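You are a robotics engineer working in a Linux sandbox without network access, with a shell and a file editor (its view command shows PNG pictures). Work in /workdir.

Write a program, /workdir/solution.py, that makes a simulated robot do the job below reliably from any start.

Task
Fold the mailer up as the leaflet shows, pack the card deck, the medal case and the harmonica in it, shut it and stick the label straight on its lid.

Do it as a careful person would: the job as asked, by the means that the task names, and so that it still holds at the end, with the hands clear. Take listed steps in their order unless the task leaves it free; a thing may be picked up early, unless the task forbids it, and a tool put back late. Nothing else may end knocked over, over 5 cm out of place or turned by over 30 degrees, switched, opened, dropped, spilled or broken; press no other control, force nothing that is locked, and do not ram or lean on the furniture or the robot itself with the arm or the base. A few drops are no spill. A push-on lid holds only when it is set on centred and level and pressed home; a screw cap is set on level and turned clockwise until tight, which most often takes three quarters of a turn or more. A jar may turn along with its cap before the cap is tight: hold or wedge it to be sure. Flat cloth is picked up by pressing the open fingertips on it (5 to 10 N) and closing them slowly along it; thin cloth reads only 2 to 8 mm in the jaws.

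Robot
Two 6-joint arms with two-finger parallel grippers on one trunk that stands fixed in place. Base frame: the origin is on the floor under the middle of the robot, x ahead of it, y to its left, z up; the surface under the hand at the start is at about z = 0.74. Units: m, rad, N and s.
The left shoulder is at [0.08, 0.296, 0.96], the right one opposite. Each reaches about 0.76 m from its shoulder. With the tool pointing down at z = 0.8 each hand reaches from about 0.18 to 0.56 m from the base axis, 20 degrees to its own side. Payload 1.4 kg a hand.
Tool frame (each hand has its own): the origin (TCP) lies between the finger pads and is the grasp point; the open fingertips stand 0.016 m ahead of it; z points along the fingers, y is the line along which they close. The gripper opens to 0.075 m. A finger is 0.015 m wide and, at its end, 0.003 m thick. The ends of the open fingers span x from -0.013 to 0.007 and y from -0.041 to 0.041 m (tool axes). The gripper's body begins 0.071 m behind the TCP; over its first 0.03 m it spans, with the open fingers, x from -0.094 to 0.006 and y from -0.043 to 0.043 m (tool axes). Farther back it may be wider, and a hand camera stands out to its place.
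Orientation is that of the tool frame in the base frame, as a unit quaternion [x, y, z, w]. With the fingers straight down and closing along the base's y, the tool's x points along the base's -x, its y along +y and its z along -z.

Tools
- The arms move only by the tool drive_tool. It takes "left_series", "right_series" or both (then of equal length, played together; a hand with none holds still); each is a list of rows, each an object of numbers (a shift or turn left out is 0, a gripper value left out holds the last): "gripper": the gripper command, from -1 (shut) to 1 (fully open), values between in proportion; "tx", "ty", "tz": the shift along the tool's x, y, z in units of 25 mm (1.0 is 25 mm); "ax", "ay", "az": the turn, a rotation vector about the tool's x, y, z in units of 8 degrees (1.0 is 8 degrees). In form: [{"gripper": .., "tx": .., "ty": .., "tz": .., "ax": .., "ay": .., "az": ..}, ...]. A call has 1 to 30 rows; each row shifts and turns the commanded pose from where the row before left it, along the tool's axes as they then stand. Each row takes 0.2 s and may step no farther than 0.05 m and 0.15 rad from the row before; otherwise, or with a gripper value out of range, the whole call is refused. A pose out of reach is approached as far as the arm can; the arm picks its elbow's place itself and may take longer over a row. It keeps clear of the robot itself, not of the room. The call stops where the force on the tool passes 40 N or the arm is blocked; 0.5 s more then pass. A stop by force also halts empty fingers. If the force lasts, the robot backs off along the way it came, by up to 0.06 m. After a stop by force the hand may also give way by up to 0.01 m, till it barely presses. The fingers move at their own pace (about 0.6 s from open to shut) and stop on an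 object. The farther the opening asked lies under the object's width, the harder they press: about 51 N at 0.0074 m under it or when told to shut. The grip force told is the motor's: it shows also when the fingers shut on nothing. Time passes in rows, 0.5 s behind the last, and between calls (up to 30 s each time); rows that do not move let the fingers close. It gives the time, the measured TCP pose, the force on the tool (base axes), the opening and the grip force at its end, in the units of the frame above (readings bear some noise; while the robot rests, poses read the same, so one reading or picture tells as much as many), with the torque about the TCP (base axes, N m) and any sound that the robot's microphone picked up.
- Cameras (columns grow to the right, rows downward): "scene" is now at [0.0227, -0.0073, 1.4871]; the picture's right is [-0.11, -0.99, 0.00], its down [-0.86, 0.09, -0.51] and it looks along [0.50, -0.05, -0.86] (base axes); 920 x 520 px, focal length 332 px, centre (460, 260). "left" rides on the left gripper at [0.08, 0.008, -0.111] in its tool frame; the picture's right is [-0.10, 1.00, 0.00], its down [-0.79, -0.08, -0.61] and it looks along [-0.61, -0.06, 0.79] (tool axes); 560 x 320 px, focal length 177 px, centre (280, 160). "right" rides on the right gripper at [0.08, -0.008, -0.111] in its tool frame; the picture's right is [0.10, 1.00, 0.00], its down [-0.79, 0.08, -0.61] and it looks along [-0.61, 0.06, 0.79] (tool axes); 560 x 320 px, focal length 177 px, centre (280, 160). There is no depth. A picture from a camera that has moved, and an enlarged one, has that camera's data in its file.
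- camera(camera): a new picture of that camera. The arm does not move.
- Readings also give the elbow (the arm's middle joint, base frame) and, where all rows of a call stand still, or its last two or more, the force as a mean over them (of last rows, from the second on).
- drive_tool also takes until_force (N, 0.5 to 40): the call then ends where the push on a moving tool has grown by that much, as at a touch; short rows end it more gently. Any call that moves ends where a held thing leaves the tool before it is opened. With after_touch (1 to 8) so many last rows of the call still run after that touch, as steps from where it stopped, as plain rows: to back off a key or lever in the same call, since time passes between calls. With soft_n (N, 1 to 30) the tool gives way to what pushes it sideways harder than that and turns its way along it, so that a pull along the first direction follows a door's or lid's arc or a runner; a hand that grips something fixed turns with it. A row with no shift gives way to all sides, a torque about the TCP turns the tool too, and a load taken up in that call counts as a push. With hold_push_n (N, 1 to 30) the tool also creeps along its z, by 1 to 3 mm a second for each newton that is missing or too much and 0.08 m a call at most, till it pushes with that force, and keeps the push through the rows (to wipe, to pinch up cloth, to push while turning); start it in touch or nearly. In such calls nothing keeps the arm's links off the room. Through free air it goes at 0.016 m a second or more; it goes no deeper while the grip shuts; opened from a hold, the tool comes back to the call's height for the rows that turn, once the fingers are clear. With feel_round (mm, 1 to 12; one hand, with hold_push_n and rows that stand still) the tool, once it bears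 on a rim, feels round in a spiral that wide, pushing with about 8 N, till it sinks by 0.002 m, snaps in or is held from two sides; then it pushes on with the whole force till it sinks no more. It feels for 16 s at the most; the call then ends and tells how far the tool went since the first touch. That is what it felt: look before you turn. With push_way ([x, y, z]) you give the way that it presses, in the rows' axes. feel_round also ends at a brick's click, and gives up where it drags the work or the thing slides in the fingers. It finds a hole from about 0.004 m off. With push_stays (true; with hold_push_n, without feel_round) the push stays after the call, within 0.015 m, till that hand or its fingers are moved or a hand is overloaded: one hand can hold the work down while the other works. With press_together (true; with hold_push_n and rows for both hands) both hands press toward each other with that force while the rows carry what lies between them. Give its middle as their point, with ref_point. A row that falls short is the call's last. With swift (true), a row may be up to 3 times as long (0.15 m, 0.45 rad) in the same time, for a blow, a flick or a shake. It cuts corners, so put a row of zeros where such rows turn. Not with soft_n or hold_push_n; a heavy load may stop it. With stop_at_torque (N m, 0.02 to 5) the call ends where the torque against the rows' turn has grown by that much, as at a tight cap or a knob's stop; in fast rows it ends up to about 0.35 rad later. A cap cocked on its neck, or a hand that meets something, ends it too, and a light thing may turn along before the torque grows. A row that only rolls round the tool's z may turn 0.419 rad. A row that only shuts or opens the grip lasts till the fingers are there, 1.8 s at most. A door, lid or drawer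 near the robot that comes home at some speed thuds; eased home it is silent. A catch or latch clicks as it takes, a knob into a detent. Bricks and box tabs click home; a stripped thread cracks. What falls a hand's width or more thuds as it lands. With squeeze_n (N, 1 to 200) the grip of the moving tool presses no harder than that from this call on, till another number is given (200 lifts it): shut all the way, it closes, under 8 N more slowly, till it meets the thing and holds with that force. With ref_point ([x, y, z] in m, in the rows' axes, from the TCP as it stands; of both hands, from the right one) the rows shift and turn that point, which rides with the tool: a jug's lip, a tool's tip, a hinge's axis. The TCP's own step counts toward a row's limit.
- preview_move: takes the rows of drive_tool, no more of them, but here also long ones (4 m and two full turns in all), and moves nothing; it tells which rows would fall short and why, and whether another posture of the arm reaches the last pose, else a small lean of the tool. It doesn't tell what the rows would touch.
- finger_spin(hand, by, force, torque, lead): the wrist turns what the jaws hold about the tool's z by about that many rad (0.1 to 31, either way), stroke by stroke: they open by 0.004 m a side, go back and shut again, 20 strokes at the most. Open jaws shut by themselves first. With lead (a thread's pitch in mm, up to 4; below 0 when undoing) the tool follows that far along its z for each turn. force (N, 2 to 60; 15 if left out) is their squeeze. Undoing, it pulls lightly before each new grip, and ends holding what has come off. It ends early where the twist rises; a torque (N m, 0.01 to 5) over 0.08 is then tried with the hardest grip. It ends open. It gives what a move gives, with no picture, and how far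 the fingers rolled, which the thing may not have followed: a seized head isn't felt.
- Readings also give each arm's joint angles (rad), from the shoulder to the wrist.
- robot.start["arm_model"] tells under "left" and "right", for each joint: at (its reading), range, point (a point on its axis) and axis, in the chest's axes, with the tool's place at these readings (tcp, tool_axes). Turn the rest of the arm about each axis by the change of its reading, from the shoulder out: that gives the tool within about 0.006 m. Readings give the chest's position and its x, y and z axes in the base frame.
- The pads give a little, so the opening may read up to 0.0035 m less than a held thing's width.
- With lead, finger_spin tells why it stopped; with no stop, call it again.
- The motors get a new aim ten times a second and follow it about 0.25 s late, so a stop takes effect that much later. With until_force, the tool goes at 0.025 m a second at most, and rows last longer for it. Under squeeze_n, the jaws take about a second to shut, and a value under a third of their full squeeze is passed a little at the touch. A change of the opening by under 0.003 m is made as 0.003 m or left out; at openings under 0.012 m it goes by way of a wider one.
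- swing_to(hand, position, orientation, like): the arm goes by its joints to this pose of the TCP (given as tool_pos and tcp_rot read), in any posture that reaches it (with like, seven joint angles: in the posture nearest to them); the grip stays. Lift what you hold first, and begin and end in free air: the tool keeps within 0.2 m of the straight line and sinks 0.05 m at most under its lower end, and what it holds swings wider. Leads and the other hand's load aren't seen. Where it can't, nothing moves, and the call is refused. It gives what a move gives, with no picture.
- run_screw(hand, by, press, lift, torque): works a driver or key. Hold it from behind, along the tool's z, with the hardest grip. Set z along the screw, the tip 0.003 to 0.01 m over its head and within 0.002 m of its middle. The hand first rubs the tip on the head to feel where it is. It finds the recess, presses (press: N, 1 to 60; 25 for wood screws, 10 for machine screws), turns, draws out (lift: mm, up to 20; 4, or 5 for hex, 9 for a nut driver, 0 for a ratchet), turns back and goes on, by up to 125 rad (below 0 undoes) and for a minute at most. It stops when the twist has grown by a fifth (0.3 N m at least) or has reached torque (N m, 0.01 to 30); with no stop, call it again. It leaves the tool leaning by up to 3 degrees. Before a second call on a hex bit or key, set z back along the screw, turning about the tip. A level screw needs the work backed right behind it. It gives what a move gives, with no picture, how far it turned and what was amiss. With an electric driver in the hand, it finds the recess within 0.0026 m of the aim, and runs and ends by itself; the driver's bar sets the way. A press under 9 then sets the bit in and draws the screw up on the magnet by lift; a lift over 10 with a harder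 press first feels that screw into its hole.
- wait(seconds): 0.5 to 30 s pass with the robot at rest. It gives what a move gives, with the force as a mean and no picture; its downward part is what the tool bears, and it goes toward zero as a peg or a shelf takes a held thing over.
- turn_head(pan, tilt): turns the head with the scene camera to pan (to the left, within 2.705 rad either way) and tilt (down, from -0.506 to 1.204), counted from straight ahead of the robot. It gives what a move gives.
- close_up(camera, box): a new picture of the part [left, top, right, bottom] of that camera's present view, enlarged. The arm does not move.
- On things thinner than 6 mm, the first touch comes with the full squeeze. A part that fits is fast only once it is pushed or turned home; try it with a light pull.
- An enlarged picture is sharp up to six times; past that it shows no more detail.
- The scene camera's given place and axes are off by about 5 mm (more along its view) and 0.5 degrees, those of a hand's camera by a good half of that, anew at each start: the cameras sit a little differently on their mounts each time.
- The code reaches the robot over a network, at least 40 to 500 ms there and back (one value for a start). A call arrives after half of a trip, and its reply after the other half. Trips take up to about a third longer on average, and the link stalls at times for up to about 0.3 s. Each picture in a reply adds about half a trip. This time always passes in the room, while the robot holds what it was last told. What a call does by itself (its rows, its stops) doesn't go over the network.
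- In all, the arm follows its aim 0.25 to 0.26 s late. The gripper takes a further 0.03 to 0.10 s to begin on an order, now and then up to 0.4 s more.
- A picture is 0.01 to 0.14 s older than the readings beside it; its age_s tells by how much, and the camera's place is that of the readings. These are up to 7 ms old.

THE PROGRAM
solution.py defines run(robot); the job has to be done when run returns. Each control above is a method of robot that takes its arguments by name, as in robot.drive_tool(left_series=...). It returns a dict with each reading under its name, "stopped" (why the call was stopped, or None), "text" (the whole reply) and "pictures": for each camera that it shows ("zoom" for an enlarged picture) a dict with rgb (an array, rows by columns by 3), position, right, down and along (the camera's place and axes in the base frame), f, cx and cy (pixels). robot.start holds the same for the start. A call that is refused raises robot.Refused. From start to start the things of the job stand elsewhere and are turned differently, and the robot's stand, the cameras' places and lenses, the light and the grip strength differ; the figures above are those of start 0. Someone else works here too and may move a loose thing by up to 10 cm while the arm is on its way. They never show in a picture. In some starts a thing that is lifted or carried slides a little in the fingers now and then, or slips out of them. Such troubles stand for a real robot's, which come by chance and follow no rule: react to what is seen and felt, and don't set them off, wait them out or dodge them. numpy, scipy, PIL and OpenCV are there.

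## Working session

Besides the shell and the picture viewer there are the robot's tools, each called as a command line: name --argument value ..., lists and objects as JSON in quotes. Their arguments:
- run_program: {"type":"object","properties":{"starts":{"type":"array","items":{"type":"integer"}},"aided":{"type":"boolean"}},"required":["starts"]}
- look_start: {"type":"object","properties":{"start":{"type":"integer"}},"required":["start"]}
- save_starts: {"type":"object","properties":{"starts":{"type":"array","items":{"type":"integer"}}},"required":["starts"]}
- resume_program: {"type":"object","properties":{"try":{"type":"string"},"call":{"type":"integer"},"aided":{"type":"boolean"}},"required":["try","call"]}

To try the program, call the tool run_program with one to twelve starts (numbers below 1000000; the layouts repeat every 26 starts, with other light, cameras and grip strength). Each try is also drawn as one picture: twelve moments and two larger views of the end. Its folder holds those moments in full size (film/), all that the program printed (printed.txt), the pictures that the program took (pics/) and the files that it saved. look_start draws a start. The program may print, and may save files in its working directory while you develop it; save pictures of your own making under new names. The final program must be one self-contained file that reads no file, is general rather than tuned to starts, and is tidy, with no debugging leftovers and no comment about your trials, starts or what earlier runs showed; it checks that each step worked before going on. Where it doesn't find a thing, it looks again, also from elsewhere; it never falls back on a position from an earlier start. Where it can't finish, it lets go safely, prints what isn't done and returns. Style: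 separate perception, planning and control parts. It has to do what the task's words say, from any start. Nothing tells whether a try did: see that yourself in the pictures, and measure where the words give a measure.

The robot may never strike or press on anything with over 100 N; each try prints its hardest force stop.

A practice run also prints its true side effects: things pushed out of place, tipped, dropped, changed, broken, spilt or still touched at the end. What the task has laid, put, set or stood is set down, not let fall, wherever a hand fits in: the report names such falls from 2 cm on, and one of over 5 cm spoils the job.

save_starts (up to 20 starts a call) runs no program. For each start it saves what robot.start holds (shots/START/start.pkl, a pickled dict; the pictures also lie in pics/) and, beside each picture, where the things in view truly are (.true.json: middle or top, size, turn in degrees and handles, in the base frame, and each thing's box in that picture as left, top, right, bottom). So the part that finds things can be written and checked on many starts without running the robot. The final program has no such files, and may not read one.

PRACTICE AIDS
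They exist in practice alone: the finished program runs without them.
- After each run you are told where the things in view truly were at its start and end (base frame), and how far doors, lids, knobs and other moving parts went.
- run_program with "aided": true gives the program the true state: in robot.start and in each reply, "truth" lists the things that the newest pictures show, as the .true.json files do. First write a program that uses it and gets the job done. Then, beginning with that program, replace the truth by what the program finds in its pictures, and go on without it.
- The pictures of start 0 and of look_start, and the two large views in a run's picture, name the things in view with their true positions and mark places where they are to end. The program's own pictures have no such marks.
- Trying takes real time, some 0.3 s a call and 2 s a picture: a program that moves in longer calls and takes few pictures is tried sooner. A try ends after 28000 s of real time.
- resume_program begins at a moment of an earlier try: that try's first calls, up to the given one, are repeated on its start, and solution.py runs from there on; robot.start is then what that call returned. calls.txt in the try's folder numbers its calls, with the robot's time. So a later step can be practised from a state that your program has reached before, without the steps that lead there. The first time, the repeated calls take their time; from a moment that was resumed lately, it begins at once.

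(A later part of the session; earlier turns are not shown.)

```bash
cd /workdir && cat src/g4_walls.py
```

```text
# ======================================================================
# The job: folding the walls
# ======================================================================

def back_off(bench, side, path, out, share=0.7):
    """Let a flap spring back slowly, by going back along its stroke."""
    back = [w.slack() for w in path[::-1]][:int(share * len(path)):2]
    bench.control.move(side, *back, back[-1].but(0.03 * out + 0.03 * EZ), pace=0.02)


def flick_up(bench, side, crease, push):
    """Feel for the table and for a flat flap's edge, and bend the flap so that a finger fits under it."""
    control, hand, path = bench.control, bench.hands[side], flick(bench.mailer, crease, push)
    first, out = path[0].slack(), -unit(path[0].force)
    bench.travel(side, first.but(0.009 * out + 0.014 * EZ))
    control.move(side, first.but(0.009 * out), first.but(0.009 * out, force=-3 * EZ), pace=0.006)
    offset = -hand.miss()[2] * EZ
    control.move(side, *[first.but(offset, force=path[0].force - down * EZ) for down in (3, 0.5)], pace=0.006)
    offset -= out * np.clip(hand.miss() @ out, -0.01, 0.01)
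    control.move(side, *[w.but(offset) for w in path[1:]], pace=0.012)
    control.move(side, path[-3].slack(offset), path[-3].slack(0.03 * out + 0.02 * EZ), pace=0.015)


def go_under(bench, side, path, out):
    """Bring a finger under a raised edge and go along a stroke from there."""
    bench.travel(side, path[0].slack(0.025 * out + 0.004 * EZ))
    bench.control.move(side, path[0].slack(0.01 * out), path[0].slack())
    if -bench.hands[side].miss() @ out > 0.012:
        bench.control.move(side, path[0].slack(0.03 * out + 0.01 * EZ))
        raise Setback("a finger does not get under the card")
    bench.control.move(side, *path, pace=0.013)


def hold_down(bench, side, spots, force, shapes, stroke, opening=0):
    """Press the card down at one of some spots, clear of the mailer's shapes and of the other hand's stroke.

    If the other hand holds the card now, it lets go only after this one has taken over."""
    spots, partner = place(bench.mailer.pose, [(x, y, CARD / 2) for x, y in spots]), bench.hands[OTHER[side]]
    taking_over = bool(partner.goal.force.any())
    others = postures_on(partner, stroke) + partner.postures() * taking_over
    hold, margin = plan_hold(bench.room, side, spots, some(shapes, 10), others, force, opening)
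    if opening and margin < 0.004:
        hold, margin = plan_hold(bench.room, side, spots, some(shapes, 10), others, force, 0)
    if hold is None:
        raise Setback("the mailer cannot be held down")
    if not taking_over:
        bench.park(partner.side)
    bench.press(side, hold)
    if taking_over:
        bench.release(partner.side)


def free_wing(bench, height):
    """Flick the left wing off the table till it rests at least so high."""
    mailer, hand = bench.mailer, bench.hands["right"]
    if edge_height(mailer, "back wall") > height:
        return
    hold_down(bench, "right", [(-0.03, 0.03), (-0.025, 0.015), (-0.02, 0)], 18, raising(mailer)[:11], flick(mailer, "back wall", 7))
    bench.control.move("right", hand.goal.but(force=hand.goal.force + mailer.way(0, 1, 0) * 2.5))
    for attempt in range(8):
        flick_up(bench, "left", "back wall", (7, 8, 6)[attempt % 3])
        bench.look({"back wall": (10, 8), "lid": (2, 4)}, ["left"])
        if edge_height(bench.mailer, "back wall") > 0.012:
            return bench.release("right")
    raise Setback("the back wall does not come off the table")


def lift_front_wall(bench):
    """The front wall is too stiff to be flicked: it is held down while the rest is rocked up, and then let go."""
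    for attempt in range(4):
        if bench.mailer.angles["front wall"] > 10 - attempt:
            return
        free_wing(bench, 0.012 + 0.006 * attempt)
        mailer, out = bench.mailer, bench.mailer.way(0, 1, 0)
        shapes = rocking(mailer)
        path = wing_lift(shapes, "front wall")
        hold_down(bench, "right", [(x, -0.098) for x in (-0.03, 0, 0.03)], 16, shapes, path)
        bench.room.mailer = shapes[0]
        go_under(bench, "left", path, out)
        back_off(bench, "left", path, out)
        bench.room.mailer = mailer.on_front_wall(28)
        bench.park("left")
        bench.release("right", 0.004)
        bench.room.mailer = mailer
        bench.look({"base": (4, 5), "front wall": (18, 8), "back wall": (mailer.angles["back wall"], 8)}, ["right"], 0.007)
    raise Setback("the front wall does not lift")


def lift_back_wall(bench):
    for attempt in range(4):
        if bench.mailer.angles["back wall"] > 20:
            return
        free_wing(bench, 0.012 + 0.006 * attempt)
        shapes, out = raising(bench.mailer), bench.mailer.way(0, 1, 0)
        path = wing_lift(shapes, "back wall")
        hold_down(bench, "right", [(x, y) for x in (-0.02, 0.02) for y in (-0.025, -0.005)], 18, shapes, path)
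        go_under(bench, "left", path, out)
        back_off(bench, "left", path, out)
        bench.look({"back wall": (25, 18), "front wall": (bench.mailer.angles["front wall"], 6)}, ["left"])
        bench.release("right")
    raise Setback("the back wall does not lift")


def fold_wall_over(bench, wall, spots, opening):
    """One hand shoves the wall over while the other holds the mailer down at one of some spots."""
    side, mailer, out = WALL_HANDS[wall], bench.mailer, bench.mailer.way(*PANELS[wall].outward)
    if mailer.angles[wall] > 65:
        return
    shapes = [mailer.folded({wall: angle}) for angle in np.linspace(mailer.angles[wall], 142, 10)]
    hold_down(bench, OTHER[side], spots, 19, shapes, wall_overfold(mailer, wall), opening)
    if bench.tipped > 3:
        bench.look({name: (mailer.angles[name], 6) for name in ("front wall", "back wall", "lid")}, slid=0.008)
    for _ in range(3):
        path = wall_overfold(bench.mailer, wall)
        go_under(bench, side, path, out)
        bench.control.wait(20)
        back_off(bench, side, path, out)
        bench.look({wall: (80, 15), **({"lid": (5, 8)} if wall == "back wall" else {})}, [side], 0.008)
        if bench.mailer.angles[wall] > 65:
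            return
    raise Setback(f"the {wall} does not stay up")


def fold_long_walls(bench):
    """Till its back wall is up, the mailer would tip over onto its lid; so the hands hold it down by turns."""
    lift_front_wall(bench)
    lift_back_wall(bench)
    fold_wall_over(bench, "front wall", [(x, y) for x in (-0.02, 0) for y in (0.03, 0.045)], 0)
    fold_wall_over(bench, "back wall", [(0.18, 0), (0.195, 0), (0.21, 0), (0.19, 0.015)], 0.06)
    for side, hand in bench.hands.items():
        if hand.goal.force.any():
            bench.release(side)


def slide_box(bench, grips, goal):
    """Take the box by its front wall, with one of some grips, and slide it to a goal; gives the grip."""
    bench.stand_back()
    bench.look({wall: (min(bench.mailer.angles[wall], 88), 6) for wall in WALL_HANDS}, slid=0.01)
    stages = stages_to(bench.mailer.folded({"front wall": 88}), goal)
    side, tilt = plan_box_grip(bench.room, grips, stages)
    bench.pinch(**{side: wall_pinch(bench.mailer, side, tilt=tilt)})
    bench.control.move(side, *[wall_pinch(stage, side, tilt=tilt) for stage in stages], pace=0.012)
    bench.room.mailer = stages[-1]
    return side, tilt


def hold_box_at(bench, side, goal):
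    """Bring the box to a goal and hold it down there by its front wall, with the arm well out of the other one's way."""
    grip = slide_box(bench, box_grips([side, OTHER[side]]), goal)
    if grip != (side, HOLD_TILT):
        bench.let_go(grip[0])
        slide_box(bench, [(side, HOLD_TILT)], goal)
    bench.control.move(side, bench.hands[side].goal.but(force=-15 * EZ), pace=0.012)
    bench.look({"front wall": (88, 6)}, slid=0.008)


def fold_ear(bench, side, ear):
    for _ in range(3):
        if bench.mailer.angles[ear] > 76:
            return
        path, _ = plan_pokes(bench.room, side, ear_touches(bench.mailer, ear))
        if path is None:
            break
        back, out = -path[0].axes[:, 2], bench.mailer.way(SIGN[side], 0, 0)
        bench.travel(side, stand_off(bench.room, side, path[0], [0.03 * back + 0.01 * EZ, 0.025 * (out + EZ), 0.015 * back, 0.01 * out]))
        bench.control.move(side, *path, pace=0.01)
        bench.control.wait(10)
        easing = [w.slack() for w in path[:len(path) // 3 - 1:-2]]
        bench.control.move(side, *easing, easing[-1].drawn_back(0.03).but(0.02 * EZ), pace=0.015)
        bench.look({ear: (80, 20), "back wall": (bench.mailer.angles["back wall"], 6)}, [side])
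    if bench.mailer.angles[ear] <= 76:
        raise Setback(f"the {ear} does not stay in")


def straighten_back_wall(bench, side):
    mailer, ear = bench.mailer, side + " back ear"
    bench.pinch(0.026, **{side: ear_pinch(mailer, side, mailer.angles["back wall"], mailer.angles[ear], 0)})
    bench.control.move(side, ear_pinch(mailer, side, 93, 92, 0).but(force=1.5 * mailer.way(0, -1, -1)), pace=0.01)
    bench.control.wait(10)
    bench.control.move(side, ear_pinch(mailer, side, 85, 88, 0))
    bench.let_go(side, opening=0.026)
    bench.look({"back wall": (85, 6), ear: (85, 8)}, [side])


def expect_side(side, angles, spreads):
    return {side + part: pair for part, pair in zip(ROLL, zip(angles, spreads))}


def roll_side(bench, side):
    """Lift a side and bend its top over the ears, so that it stays well bent when it springs back."""
    out, crease = bench.mailer.way(SIGN[side], 0, 0), side + " outer wall"
    for attempt in range(6):
        if roll_angle(bench.mailer, side) > 90 and bench.mailer.angles[side + " wall top"] > 35:
            return
        if edge_height(bench.mailer, crease) < 0.015 + 0.005 * attempt:
            flick_up(bench, side, crease, 4 + attempt % 3 / 2)
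            bench.look(expect_side(side, (8, 3, 3), (8, 7, 7)), [side])
        if edge_height(bench.mailer, crease) > 0.01:
            path = side_roll(bench.mailer, side)
            go_under(bench, side, path, out)
            bench.control.wait(12)
            last = path[-1].slack()
            bench.control.move(side, last, last.but(0.03 * EZ - 0.01 * out), last.but(0.11 * EZ), pace=0.015)
            bench.look(expect_side(side, (45, 45, 15), (18, 20, 12)), [side])
    raise Setback(f"the {side} side does not roll")


def lock_side(bench, side):
    """Close the rolled side round the ears and press its tabs home."""
    control, path = bench.control, side_clasp(bench.mailer, side)
    around, shut, palm, leant = side_closing(bench.mailer, side)
    bench.travel(side, path[0].drawn_back(0.045))
    control.move(side, *path, around)
    control.move(side, *[shut] * 5, pace=0.004)
    control.grip(side, 4)
    control.move(side, *[palm.but(force=-force * EZ) for force in (8, 16, 16, 3)])
    control.settings, free = {"squeeze_n": 200}, leant.but(opening=0.036)
    control.move(side, *[leant.but(force=-force * EZ) for force in (3, 3, 12, 24, 24)], *[free.but(force=-24 * EZ)] * 3,
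                 free, free.but(0.01 * EZ), free.but(0.09 * EZ), pace=0.012)
    bench.look(expect_side(side, (85, 85, 85), (15, 15, 15)), [side])


def press_top(bench, side):
    press = top_press(bench.mailer, side)
    bench.travel(side, press.but(0.02 * EZ))
    bench.control.move(side, press, *[press.but(force=-24 * EZ)] * 2, press, press.but(0.04 * EZ))


def side_closed(mailer, side):
    return mailer.angles[side + " outer wall"] > 80 and roll_angle(mailer, side) > 245


def fold_side(bench, side):
    """Fold in a side's two ears and roll its double wall over them, till its two tabs have clicked home."""
    if min(bench.mailer.angles[wall] for wall in WALL_HANDS) < 55:
        fold_long_walls(bench)
    hold_box_at(bench, OTHER[side], bench.stations[side])
    if roll_angle(bench.mailer, side) < 45:
        for ear in (" back ear", " front ear"):
            fold_ear(bench, side, side + ear)
        if bench.mailer.angles["back wall"] < 81:
            straighten_back_wall(bench, side)
        bench.control.clicks = 0
    for _ in range(3):
        if not side_closed(bench.mailer, side):
            roll_side(bench, side)
            lock_side(bench, side)
        if side_closed(bench.mailer, side):
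            if bench.control.clicks < 2:
                press_top(bench, side)
            return bench.let_go(OTHER[side])
    raise Setback(f"the {side} side does not lock")
```

```bash
cd /workdir && cat src/e2_strokes.py
```

```text
# ======================================================================
# Planning: strokes that fold the walls
# ======================================================================
# Card keeps a fold only after it has been bent far past it, so each crease is first lifted, then folded over.
# A stroke is a list of waypoints; its tables of rows begin with the angle of the fold.

YIELD_MOMENT = 0.22
EDGES = {"back wall": ("left lid wing", (-0.104, 0.234)), "front wall": ("front wall", (0.04, -0.1315)),
         **{side + " outer wall": (side + " inner wall", (sign * 0.2487, 0)) for side, sign in SIGN.items()}}
WALL_HANDS = {"back wall": "left", "front wall": "right"}
ROLL = (" outer wall", " wall top", " inner wall")
PALM = np.array([0.006, 0.0, -0.071])
CORNER = 0.005 * EX
HOLD_TILT = 42


def hand_axes(inward, lean, camera, tilt):
    """The jaws close along `inward` and the fingers lean that way; the hand tilts toward the side `camera`."""
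    return aimed(leaning(inward, lean), camera) @ turned(EY, -tilt)


def past_edge(T, edge, outward, slope, depth):
    """The place on a panel's outer side that a fingertip reaches when it goes `depth` past the edge."""
    return place(T, [*edge, -CARD / 2]) + depth * (slope if slope @ T[:3, 2] < 0 else -T[:3, :3] @ outward)


def edge_height(mailer, crease):
    """How far above the table the edge is by which a crease is lifted."""
    panel, edge = EDGES[crease]
    return place(mailer.frames()[panel], [*edge, -CARD / 2])[2] - TABLE_Z


def onward(first, rows):
    """A table of rows that starts from the present fold."""
    return [first] + [row for row in rows if row[0] > first[0] + 5]


def flick(mailer, crease, push):
    """A fingertip bears squarely on the cut edge of a flat flap and takes it up by friction till the crease gives."""
    (panel, edge), hinge = EDGES[crease], PANELS[crease]
    rim, edge = PANELS[panel], np.array([*edge, -CARD / 2])
    out = rim.normals[np.argmax(dot(rim.normals, edge - rim.corners))]
    camera, moment = (-EX, YIELD_MOMENT) if crease == "back wall" else (-EY, 0.65 * YIELD_MOMENT)
    path = []
    for angle in np.linspace(0, 40, 11):
        T = Mailer(mailer.x, mailer.y, mailer.yaw).folded({crease: angle}).frames()[panel]
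        along, inward = T[:3, :3] @ unit(camera - out * (out @ camera)), -T[:3, :3] @ out
        fingers = leaning(inward * [1, 1, 0], 7 + 0.3 * angle)
        axes = aimed(fingers - along * (along @ fingers), along)
        lift = moment * min(1.1, angle / 18) / ((edge - hinge.hinge) @ hinge.outward)
        path.append(Waypoint(axes, place(T, edge), fingertip(axes, -inward, 0.05), 0.05, push * inward + lift * T[:3, 2]))
    return path


def wing_lift(shapes, wall):
    """A finger under the left wing leads the mailer through some shapes, in which the crease of a wall bends."""
    (panel, edge), path = EDGES["back wall"], []
    inward, camera = unit(np.cross(shapes[0].way(1, 0, 0), EZ)), shapes[0].way(-1, 0, 0)
    for shape in shapes:
        frames = shape.frames()
        normal = frames["back wall"][:3, 2]
        slope = np.degrees(np.arctan2(normal @ inward, normal[2]))
        lean, push, skew = (np.interp(slope, [10, 25, 45, 62, 90], column) for column in (
            [26, 34, 32, 28, 28], [1.5, 1, 0.5, 0, 0], [24, 24, 24, 19, 7]))
        axes = turned(normal, skew) @ hand_axes(inward, lean, camera, 33)
        depth = np.clip(edge_height(shape, "back wall") - 0.002, 0.005, 0.02)
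        tip = past_edge(frames[panel], edge, EY, leaning(inward, lean), depth)
        spoke = tip - place(frames[wall], PANELS[wall].hinge + edge[0] * EX)
        moment = YIELD_MOMENT * min(1.2, (shape.angles[wall] - shapes[0].angles[wall]) / 14)
        force = moment * np.cross(spoke, camera) / (spoke @ spoke) - push * (unit(spoke) + 0.36 * camera)
        path.append(Waypoint(axes, tip, fingertip(axes, -inward, 0.04) + CORNER, 0.04, force))
    return path


def raising(mailer):
    return [mailer.folded({"back wall": angle}) for angle in np.arange(max(mailer.angles["back wall"], 0), 86, 4)]


def rocking(mailer):
    """The shapes of the blank as it is rocked up by its wing; the back crease gives meanwhile."""
    front, back = max(mailer.angles["front wall"], 0), max(mailer.angles["back wall"], 0)
    return [mailer.folded({"back wall": back + (10 + back) * min(1, (angle - front) / 14)}).on_front_wall(angle)
            for angle in np.arange(front, 60, 3)]


def wall_overfold(mailer, wall):
    """The shut fingers shove a raised wall far over; rows: angle, lean, tilt, skew, x, depth, share of the moment."""
    (panel, (x, y)), crease = EDGES[wall], PANELS[wall]
    inward, camera = mailer.way(*-crease.outward), mailer.way(SIGN[WALL_HANDS[wall]], 0, 0)
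    if wall == "back wall":
        rows = onward((mailer.angles[wall], 32, 33, 20, -0.112, 0.022, 0), [
            (55, 32, 33, 18, -0.11, 0.022, 0.7), (76, 32, 31, 8, -0.106, 0.022, 0.8), (98, 32, 25, 0, -0.09, 0.05, 1),
            (126, 30, 15, 0, -0.06, 0.116, 1.1), (140, 22, 5, 0, -0.05, 0.116, 1.4), (142, 22, 5, 0, -0.05, 0.116, 2.3)])
    else:
        rows = onward((mailer.angles[wall] * 0.7, 35, 0, 0, x, 0.018, 0), [
            (80, 32, 0, 0, x, 0.016, 0.8), (140, 30, 0, 0, x, 0.014, 1.4), (142, 30, 0, 0, x, 0.014, 2.5)])
    path = []
    for angle, lean, tilt, skew, x, depth, share in ramp(rows, 5):
        frames = mailer.folded({wall: angle}).frames()
        axes = turned(frames[wall][:3, 2], skew) @ hand_axes(inward, lean, camera, tilt)
        tip = past_edge(frames[panel], (x, y), crease.outward, leaning(inward, lean - 17), depth)
        tip[2] = max(tip[2], TABLE_Z + 0.003)
        lever = (place(inverse(frames[wall]), tip) - crease.hinge) @ crease.outward
        share *= np.clip((angle - mailer.angles[wall]) / (14 + 0.8 * mailer.angles[wall]), 0, 1)
        path.append(Waypoint(axes, tip, fingertip(axes, inward, 0.006) + CORNER * min(tilt / 10, 1), 0,
                             frames[wall][:3, 2] * YIELD_MOMENT * share / lever))
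    return path


def wall_pinch(mailer, side, force=0, tilt=HOLD_TILT):
    """A hand's hold on the top of the front wall, by which it moves the box or holds it down."""
    T = mailer.frames()["front wall"]
    axes = aimed(T[:3, 1], mailer.way(SIGN[side], 0, 0)) @ turned(EY, -tilt)
    return Waypoint(axes, place(T, [SIGN[side] * 0.055, -0.1195, 0]), (0, 0, 0), 0, -force * EZ)


def ear_touches(mailer, ear):
    """Touches that swing an ear round; they are low, so that the wall gives way little."""
    crease, start = PANELS[ear], mailer.angles[ear]
    spot = np.array([0.139 * crease.outward[0], 0.074 if crease.parent == "back wall" else -0.074, -CARD / 2])
    touches = []
    for angle in np.r_[start - 18, np.linspace(start, 142, 19)]:
        giving = np.interp(angle, [0, 90, 140], [0, 3, 4]) * (crease.parent == "back wall")
        shape = mailer.folded({ear: angle, "back wall": mailer.angles["back wall"] + giving})
        T = shape.frames()[ear]
        force = 1.7 * np.clip((angle - start + 5) / 25, 0, 1) * (T[:3, 2] + EZ * np.interp(angle, [50, 90, 130], [0.3, 0, -0.2]))
        touches.append(Touch(place(T, spot), T[:3, 2], force, shape if touches else mailer))
    return touches


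def ear_pinch(mailer, side, wall, angle, opening):
    """A hold on the top of a back ear, by which the back wall is drawn upright."""
    ear = side + " back ear"
    T = mailer.folded({"back wall": wall, ear: angle}).frames()[ear]
    axes = aimed(-T[:3, 1], T[:3, 0] * SIGN[side]) @ turned(EY, -36)
    return Waypoint(axes, place(T, [SIGN[side] * 0.132, 0.113, 0]), (0, 0, 0), opening)


def rolled(mailer, side, outer, top, total):
    return mailer.folded(dict(zip((side + part for part in ROLL), (outer, top, total - outer - top))))


def roll_angle(mailer, side):
    """How far the side's three creases are folded in all."""
    return sum(mailer.angles[side + part] for part in ROLL)


def side_roll(mailer, side):
    """One finger lifts the side by its edge and leads it over the ears.

    Rows: angles in all, of the outer wall and of its top; lean, depth, push along and across the card, opening."""
    inward, camera, (panel, edge) = mailer.way(-SIGN[side], 0, 0), mailer.way(0, -1, 0), EDGES[side + " outer wall"]
    depth = np.clip(edge_height(mailer, side + " outer wall") - 0.003, 0, 0.016)
    now = (roll_angle(mailer, side), mailer.angles[side + " outer wall"], mailer.angles[side + " wall top"])
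    rows = onward((*now, 24, depth, 3, 0, 0.048), [
        (25, 13, 6, 24, depth, 3, 1, 0.048), (45, 30, 8, 24, depth + 0.005, 2.5, 1, 0.048),
        (62, 48, 8, 28, 0.042, 0, 1.3, 0.048), (104, 90, 8, 28, 0.042, 0, 1.5, 0.048),
        (120, 90, 20, 28, 0.042, 0, 4, 0.048), (188, 90, 86, 20, 0.042, 0, 5, 0.048), (205, 90, 88, 10, 0.042, -1, 5, 0.04)])
    path = []
    for total, outer, top, lean, depth, push, lift, opening in ramp(rows, 4):
        T = rolled(mailer, side, outer, top, total).frames()[panel]
        axes, opening = hand_axes(inward, lean, camera, 26), round(opening / 0.004) * 0.004
        point = fingertip(axes, -inward, opening + 0.006 * np.clip((total + lean - 150) / 60, 0, 1)) + CORNER
        tip = past_edge(T, edge, EX * SIGN[side], leaning(inward, lean), depth)
        path.append(Waypoint(axes, tip, point, opening, T[:3, 2] * lift - T[:3, 0] * SIGN[side] * push))
    return path


def side_clasp(mailer, side):
    """The jaws straddle the rolled side, set its outer wall upright and close its inner wall down on the ears."""
    sign, inward, camera = SIGN[side], mailer.way(-SIGN[side], 0, 0), mailer.way(0, -1, 0)
    outer = mailer.angles[side + " outer wall"]
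    bend = roll_angle(mailer, side) - outer
    most_lean = np.interp(bend, [70, 100], [42, 62])
    rows = [(outer + bend, outer, 0.005, 0.007), (outer + bend + 8, min(outer + 8, 90), 0, 0.007),
            (max(90, outer + 9) + bend, 90, -0.002, 0.006), (max(210, 104 + bend), 90, -0.002, 0)]
    path = []
    for total, outer, gap, lift in ramp(rows, 8):
        frames = rolled(mailer, side, outer, min(0.8 * (total - outer), 50 + (total - outer) / 4), total).frames()
        outside = place(frames[side + " outer wall"], [sign * 0.148, 0.008, -CARD / 2 - gap])
        inside, up = place(frames[side + " inner wall"], [sign * 0.212, 0.008, -CARD / 2]), -frames[side + " inner wall"][:3, 2]
        span = inside + up * lift - outside
        lean, opening = np.degrees(np.arctan2(span[2], span @ inward)), min(np.linalg.norm(span), WIDE_OPEN)
        axes = hand_axes(inward, min(lean, most_lean), camera, 26)
        tip = inside + up * (lift * np.clip((most_lean - lean) / 8 + 1, 0, 1) + max(gap, 0))
        path.append(Waypoint(axes, tip, fingertip(axes, inward, opening), opening))
    for bend, z, tilt in ((130, 0.046, 28), (140, 0.038, 32), (150, 0.03, 36), (158, 0.024, 40)):
        axes, slant = hand_axes(inward, 0, camera, tilt), np.radians(180 - bend)
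        opening = 0.0084 + (0.074 - z) * np.tan(slant) + 0.0015 / np.cos(slant)
        path.append(Waypoint(axes, mailer.point(sign * 0.098, 0.008, z), fingertip(axes, -inward, opening), opening))
    return path


def side_closing(mailer, side):
    """Round the foot of the clasped side with open jaws; shut there; the palm on the wall's top, and on its inner edge."""
    sign, inward, camera = SIGN[side], mailer.way(-SIGN[side], 0, 0), mailer.way(0, -1, 0)
    low = hand_axes(inward, 0, camera, 38)
    return (Waypoint(low, mailer.point(sign * 0.084, 0.024, 0.016), opening=0.036),
            Waypoint(low, mailer.point(sign * 0.095, 0.024, 0.016), opening=0),
            Waypoint(hand_axes(inward, 0, camera, 40), mailer.point(sign * 0.095, -0.034, 0.076), PALM, 0),
            Waypoint(hand_axes(inward, -10, camera, 40), mailer.point(sign * 0.0898, -0.034, 0.076), PALM, 0.021))


def top_press(mailer, side):
    """The slanted edge of the shut fingers on the top of a side wall."""
    inward = mailer.way(-SIGN[side], 0, 0)
    return Waypoint(aimed(leaning(inward, 38), inward), mailer.point(SIGN[side] * 0.091, 0, 0.078), (-0.016, 0, 0.004), 0)
```

```bash
cd /workdir && cat src/f_control.py src/g1_bench.py src/h_run.py
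```

```text
# ======================================================================
# Control
# ======================================================================

class Setback(Exception):
    """A step did not go as planned."""


class Hand:
    """One arm's model, what it was last told and what it last read."""

    def __init__(self, start, side):
        self.side = side
        self.arm = Arm(start, side)
        self.barred = []
        self.read(start)
        self.adopt_reading()

    def read(self, reply):
        axes = Rotation.from_quat(reply[self.side + "_tcp_rot"]).as_matrix()
        self.read_pose = frame(axes, reply[self.side + "_tool_pos"])
        self.q = self.arm.solve(self.read_pose)[0]
        self.opening = reply[self.side + "_width"]

    def adopt_reading(self):
        self.command = self.read_pose
        self.aim = self.q
        self.lead = np.zeros(6)
        self.goal = Waypoint(self.pose[:3, :3], place(self.pose, TIP), opening=self.opening)

    @property
    def pose(self):
        return self.arm.true_tool(self.q)

    def postures(self):
        """Joint angles and opening, as they are and as they are commanded."""
        return [(self.q, self.opening), (self.arm.solve(self.command)[0], self.opening)]

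    def from_barred(self, q):
        """A margin (m) from the postures in which the robot has found the arm too near its body."""
        return np.min([0.05 * np.linalg.norm(q - barred, axis=-1) - 0.02 for barred in self.barred] + [1 + 0 * q[..., 0]], axis=0)

    def body_gap(self, q):
        centres, radii = self.arm.spheres(q, self.opening)
        return np.min(np.minimum(PLATFORM.distance(centres), TRUNK.distance(centres)) - radii)

    def here(self):
        """The goal without its force, at the place that the tool has got to."""
        return self.goal.slack(-self.miss())

    def miss(self):
        """From where the goal's tool point is to where it should be."""
        return self.goal.target - place(self.pose, self.goal.point)

    def force(self):
        """The force that the tool exerts, from how far the soft joints trail their command."""
        torques = JOINT_STIFFNESS * (self.arm.solve(self.command)[0] - self.q)
        J = self.arm.jacobian(self.q, self.goal.point)[:3]
        weights = 1 / (JOINT_STIFFNESS * JOINT_LAG)
        return np.linalg.lstsq(J.T * weights[:, None], torques * weights, rcond=None)[0]

    def command_for(self, q, push):
        """The tool pose to command for the next joint aim: ahead of it by the joints' friction."""
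        self.lead = np.clip(self.lead + 2 * (q - self.aim), -JOINT_LAG, JOINT_LAG)
        self.aim = q
        return self.arm.tool(q + push + self.lead)

    def motor_aims(self, waypoints):
        """Joint angles at the waypoints, and what is added to them to exert the waypoints' forces."""
        q, _ = self.arm.reach(np.array([w.pose for w in waypoints]))
        J = [self.arm.jacobian(angles, w.point)[:3] for angles, w in zip(q, waypoints)]
        return q, np.array([j.T @ w.force for j, w in zip(J, waypoints)]) / JOINT_STIFFNESS


class Controller:
    """Turns waypoints into rows for the robot."""

    def __init__(self, robot):
        self.robot = robot
        self.hands = {side: Hand(robot.start, side) for side in SIDES}
        self.settings = {}
        self.clicks = 0

    def take(self, reply):
        self.clicks += sum(line.count("click") for line in reply["text"].splitlines() if line.startswith("heard"))
        for hand in self.hands.values():
            hand.read(reply)
        return reply

    def wait(self, seconds):
        self.take(self.robot.wait(seconds=seconds))

    def follow(self, pace=0.008, **paths):
        """Lead each named hand through its waypoints; `pace` is the longest step (m) in 0.2 s."""
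        count = max(len(path) for path in paths.values())
        fine = {side: [] for side in paths}
        for i in range(count):
            legs = {}
            for side, path in paths.items():
                begin = fine[side][-1] if fine[side] else self.hands[side].goal
                legs[side] = (begin, path[min(i, len(path) - 1)])
            steps = max(self.steps_for(side, *leg, pace) for side, leg in legs.items())
            for side, (begin, end) in legs.items():
                fine[side] += [begin.toward(end, (k + 1) / steps) for k in range(steps)]
        self.play({side: (*self.hands[side].motor_aims(path), path) for side, path in fine.items()})

    def steps_for(self, side, begin, end, pace):
        hand = self.hands[side]
        q, push = hand.motor_aims([begin, end])
        first, last = hand.arm.tool(q + push)
        length = np.linalg.norm(last[:3, 3] - first[:3, 3])
        turn = np.linalg.norm(rotation_vector(first[:3, :3].T @ last[:3, :3]))
        return max(1, int(np.ceil(max(length / pace, turn / min(0.12, 10 * pace)))))

    def play(self, plans):
        """Send joint aims (angles, additions for force, waypoints) to the robot."""
        for side, (q, _, _) in plans.items():
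            if self.hands[side].body_gap(q) < min(0.002, self.hands[side].body_gap(self.hands[side].q) - 0.003):
                raise Setback(f"the {side} arm would meet the robot's body")
        rows = {side: [] for side in plans}
        for aims in zip(*(zip(*plan) for plan in plans.values())):
            hands = [self.hands[side] for side in plans]
            commands = [hand.command_for(q, push) for hand, (q, push, _) in zip(hands, aims)]
            steps = [inverse(hand.command) @ command for hand, command in zip(hands, commands)]
            parts = 1 + int(max(max(np.linalg.norm(step[:3, 3]) / 0.048, np.linalg.norm(rotation_vector(step[:3, :3])) / 0.145)
                                for step in steps))
            if len(rows[hands[0].side]) + parts > 30:
                self.send(rows)
                rows = {side: [] for side in plans}
            for hand, command, step, (_, _, goal) in zip(hands, commands, steps, aims):
                rows[hand.side] += self.rows_for(step, parts, goal.opening)
                hand.command = command
                hand.goal = goal.but(opening=hand.goal.opening if goal.opening is None else goal.opening)
        self.send(rows)

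    def send(self, rows):
        reply = self.take(self.robot.drive_tool(**{side + "_series": rows[side] for side in rows}, **self.settings))
        self.settings = {}
        if reply["stopped"]:
            self.halt(SIDES, "a move was stopped: " + reply["stopped"])
        for side in rows:
            if side + " hand out of reach" in reply["text"] and not self.confirm(side):
                if "the robot's body" in reply["text"]:
                    self.hands[side].barred.append(self.hands[side].aim)
                self.halt(rows, f"the {side} hand does not get there")

    def halt(self, sides, trouble):
        """Leave some hands where they have got to, and give up the move."""
        for side in sides:
            self.hands[side].adopt_reading()
            self.confirm(side)
        raise Setback(trouble)

    @staticmethod
    def rows_for(step, parts, opening):
        turn = rotation_vector(step[:3, :3]) / parts
        rows = []
        for k in range(parts):
            shift = rotation(-k * turn) @ step[:3, 3] / parts
            values = np.r_[shift / 0.025, np.degrees(turn) / 8]
            rows.append(dict(zip(("tx", "ty", "tz", "ax", "ay", "az"), map(float, values))))
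            if opening is not None:
                rows[-1]["gripper"] = float(np.clip(2 * opening / WIDE_OPEN - 1, -1, 1))
        return rows

    def move(self, side, *path, pace=0.008):
        self.follow(pace, **{side: list(path)})

    def glide(self, side, joints, end):
        """Go through free air along straight lines between joint angles, ending at the waypoint `end`."""
        q = [joints[0]]
        for a, b in zip(joints[:-1], joints[1:]):
            steps = int(np.ceil(np.abs((b - a) / [0.08, 0.08, 0.1, 0.14, 0.14, 0.14]).max() + 1e-9))
            q += list(np.linspace(a, b, steps + 1)[1:])
        q = np.array(q[1:])
        self.play({side: (q, 0 * q, [end] * len(q))})

    def confirm(self, side):
        """Restate the command in absolute terms, as the robot alters rows that come too near itself."""
        command = self.hands[side].command
        try:
            self.take(self.robot.swing_to(hand=side, position=command[:3, 3].tolist(),
                                          orientation=Rotation.from_matrix(command[:3, :3]).as_quat().tolist()))
        except self.robot.Refused:
            return False
        return True

    def grip(self, side, force):
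        """Shut the jaws on a thing, pressing no harder than `force` (N)."""
        self.settings = {"squeeze_n": force}
        self.move(side, *[self.hands[side].goal.but(opening=0)] * 6)


# ======================================================================
# The job: moves and looks that all steps share
# ======================================================================

class Bench:
    """The robot at its table: control, cameras and the picture of the room that they share."""

    def __init__(self, robot):
        self.robot = robot
        self.control = Controller(robot)
        self.hands = self.control.hands
        self.eyes = Eyes(robot, self.hands)
        self.room = Room(self.hands)
        self.tipped = 0
        self.label = None
        self.stations = None
        self.packed = []
        self.lost = None

    @property
    def mailer(self):
        return self.room.mailer

    def travel(self, side, waypoint, margin=0.02, skip=(), exact=True):
        """Take a hand through free air to a waypoint."""
        hand = self.hands[side]
        q, slack = hand.arm.reach(waypoint.pose)
        opening = max(hand.opening, waypoint.opening or 0)
        routes = (self.room.route(side, hand.aim, q, opening, gap, skip) for gap in (margin, margin / 2, 0.002))
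        route = next(filter(None, routes), None) if slack > -0.02 else None
        if route is None:
            raise Setback(f"the {side} hand has no clear way")
        self.control.glide(side, route, waypoint)
        if exact:
            self.control.confirm(side)

    def park(self, side, spot=(0.25, 0.33, 0.92)):
        hand, spot = self.hands[side], np.array(spot) * [1, -SIGN[side], 1]
        parked = Waypoint(poking(hand.arm, spot, 10), spot)
        if not np.allclose(hand.goal.pose, parked.pose, atol=0.002):
            self.travel(side, parked, exact=False)

    def measure(self, expected, hands, slid):
        """The shape that fits new pictures best, and the share of the card that it gets wrong."""
        expected = {"base": (0, 0.1), **expected}
        guess = self.mailer.folded({name: angle for name, (angle, _) in expected.items()})
        spread = np.r_[slid, slid, 500 * slid, [expected.get(name, (0, 3))[1] for name in CREASES]]
        corners = np.concatenate([place(T, PANELS[name].corners) for name, T in guess.frames().items()])
        views = [self.eyes.close_up(corners, 0.02 + 2 * slid)] + [self.eyes.from_hand(side) for side in hands]
        return fit_mailer(views, guess, spread, self.mailer)

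    def look(self, expected=None, hands=(), slid=0.004):
        """Measure the mailer anew; `expected` gives an angle and its spread for creases that may have changed."""
        mailer, wrong = self.measure(expected or {}, hands, slid)
        if wrong > 0.22:
            raise Setback("the mailer does not lie as it should")
        self.room.mailer, self.tipped = mailer.folded({"base": 0}), mailer.angles["base"]

    def press(self, side, waypoint):
        self.travel(side, waypoint.drawn_back(0.04 + 0.1 * np.sin(np.radians(self.tipped))))
        self.control.move(side, waypoint.slack(), waypoint, pace=0.012)

    def release(self, side, pace=0.012):
        """Take a pressing hand off."""
        here = self.hands[side].here()
        self.control.move(side, here.but(0.003 * EZ), here.drawn_back(0.04), pace=pace)

    def pinch(self, opening=0.03, **grips):
        """Shut the jaws of one or both hands on the card."""
        for side, waypoint in grips.items():
            self.travel(side, waypoint.drawn_back(0.045, opening=opening))
        self.control.follow(0.012, **{side: [w.slack(opening=opening)] + [w.slack(opening=0)] * 4 for side, w in grips.items()})
        if any(not 0.0007 < self.hands[side].opening < 0.006 for side in grips):
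            raise Setback("the jaws have missed the card")

    def let_go(self, *sides, opening=0.03):
        self.control.settings = {"squeeze_n": 200}
        places = {side: self.hands[side].here() for side in sides}
        self.control.follow(0.012, **{side: [w] + [w.but(opening=opening)] * 2 for side, w in places.items()})
        self.control.follow(0.012, **{side: [way_out(self.hands[side].arm, w.but(opening=opening))] for side, w in places.items()})

    def stand_back(self):
        """Let go of whatever the hands hold or press on, the one that presses harder last, and park them."""
        engaged = []
        for hand in sorted(self.hands.values(), key=lambda hand: np.linalg.norm(hand.goal.force)):
            hand.arm.load = NO_LOAD
            if self.room.clearance(hand.side, hand.q, hand.opening, skip=["arm", "body"]) < 0.025:
                engaged.append(hand.side)
        for side in engaged * 3:
            if side in engaged:
                with suppress(Setback):
                    self.let_go(side, opening=min(self.hands[side].opening + 0.015, WIDE_OPEN))
                    engaged.remove(side)
        for side in SIDES * 2:
            if side not in engaged:
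                with suppress(Setback):
                    self.park(side)


# ======================================================================
# The job: its steps
# ======================================================================

def side_creases(side):
    return ["front wall", "back wall"] + [side + part for part in (" front ear", " back ear", *ROLL)]


# Each step goes on from whatever state the mailer is in; the creases are those that it may leave changed.
STEPS = (("find the mailer", find_mailer, None),
         ("calibrate the left arm", lambda bench: calibrate(bench, "left"), None),
         ("calibrate the right arm", lambda bench: calibrate(bench, "right"), None),
         ("make room for the mailer", clear_ground, None),
         ("lay the blank ready", lay_blank, None),
         ("fold the long walls", fold_long_walls, ["base", "front wall", "back wall", "lid"]),
         ("fold the right side", lambda bench: fold_side(bench, "right"), side_creases("right")),
         ("fold the left side", lambda bench: fold_side(bench, "left"), side_creases("left")),
         ("pack the items", pack, ["lid"]),
         ("shut the lid", shut_lid, ["lid", "tuck flap", *WINGS]),
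         ("stick the label on", stick_label, ["lid"]),
         ("press the label down", press_label, ["lid"]),
         ("have the label straight", check_label, ["lid"]))
TRIES = 5


def recover(bench, creases):
    """After a setback: take the hands away and see anew how the mailer and a lost item lie."""
    bench.stand_back()
    if creases:
        find_mailer_again(bench, creases)
    if bench.lost:
        lost, bench.lost = bench.lost, None
        with suppress(Setback):
            find_things(bench, [lost])


def carry_out(bench, step, creases):
    """Try a step till it works; gives what stood in its way the last time, or None."""
    trouble = None
    for _ in range(TRIES):
        try:
            if trouble:
                recover(bench, creases)
            step(bench)
            return None
        except (Setback, bench.robot.Refused) as setback:
            trouble = str(setback)
    return trouble


def run(robot):
    bench = Bench(robot)
    for number, (name, step, creases) in enumerate(STEPS):
        trouble = carry_out(bench, step, creases)
        if trouble:
            bench.stand_back()
            print(f"Stopped, as {trouble}. Not done: " + "; ".join(name for name, _, _ in STEPS[number:]) + ".")
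            return
    print("The mailer is folded, packed, shut and labelled.")
```

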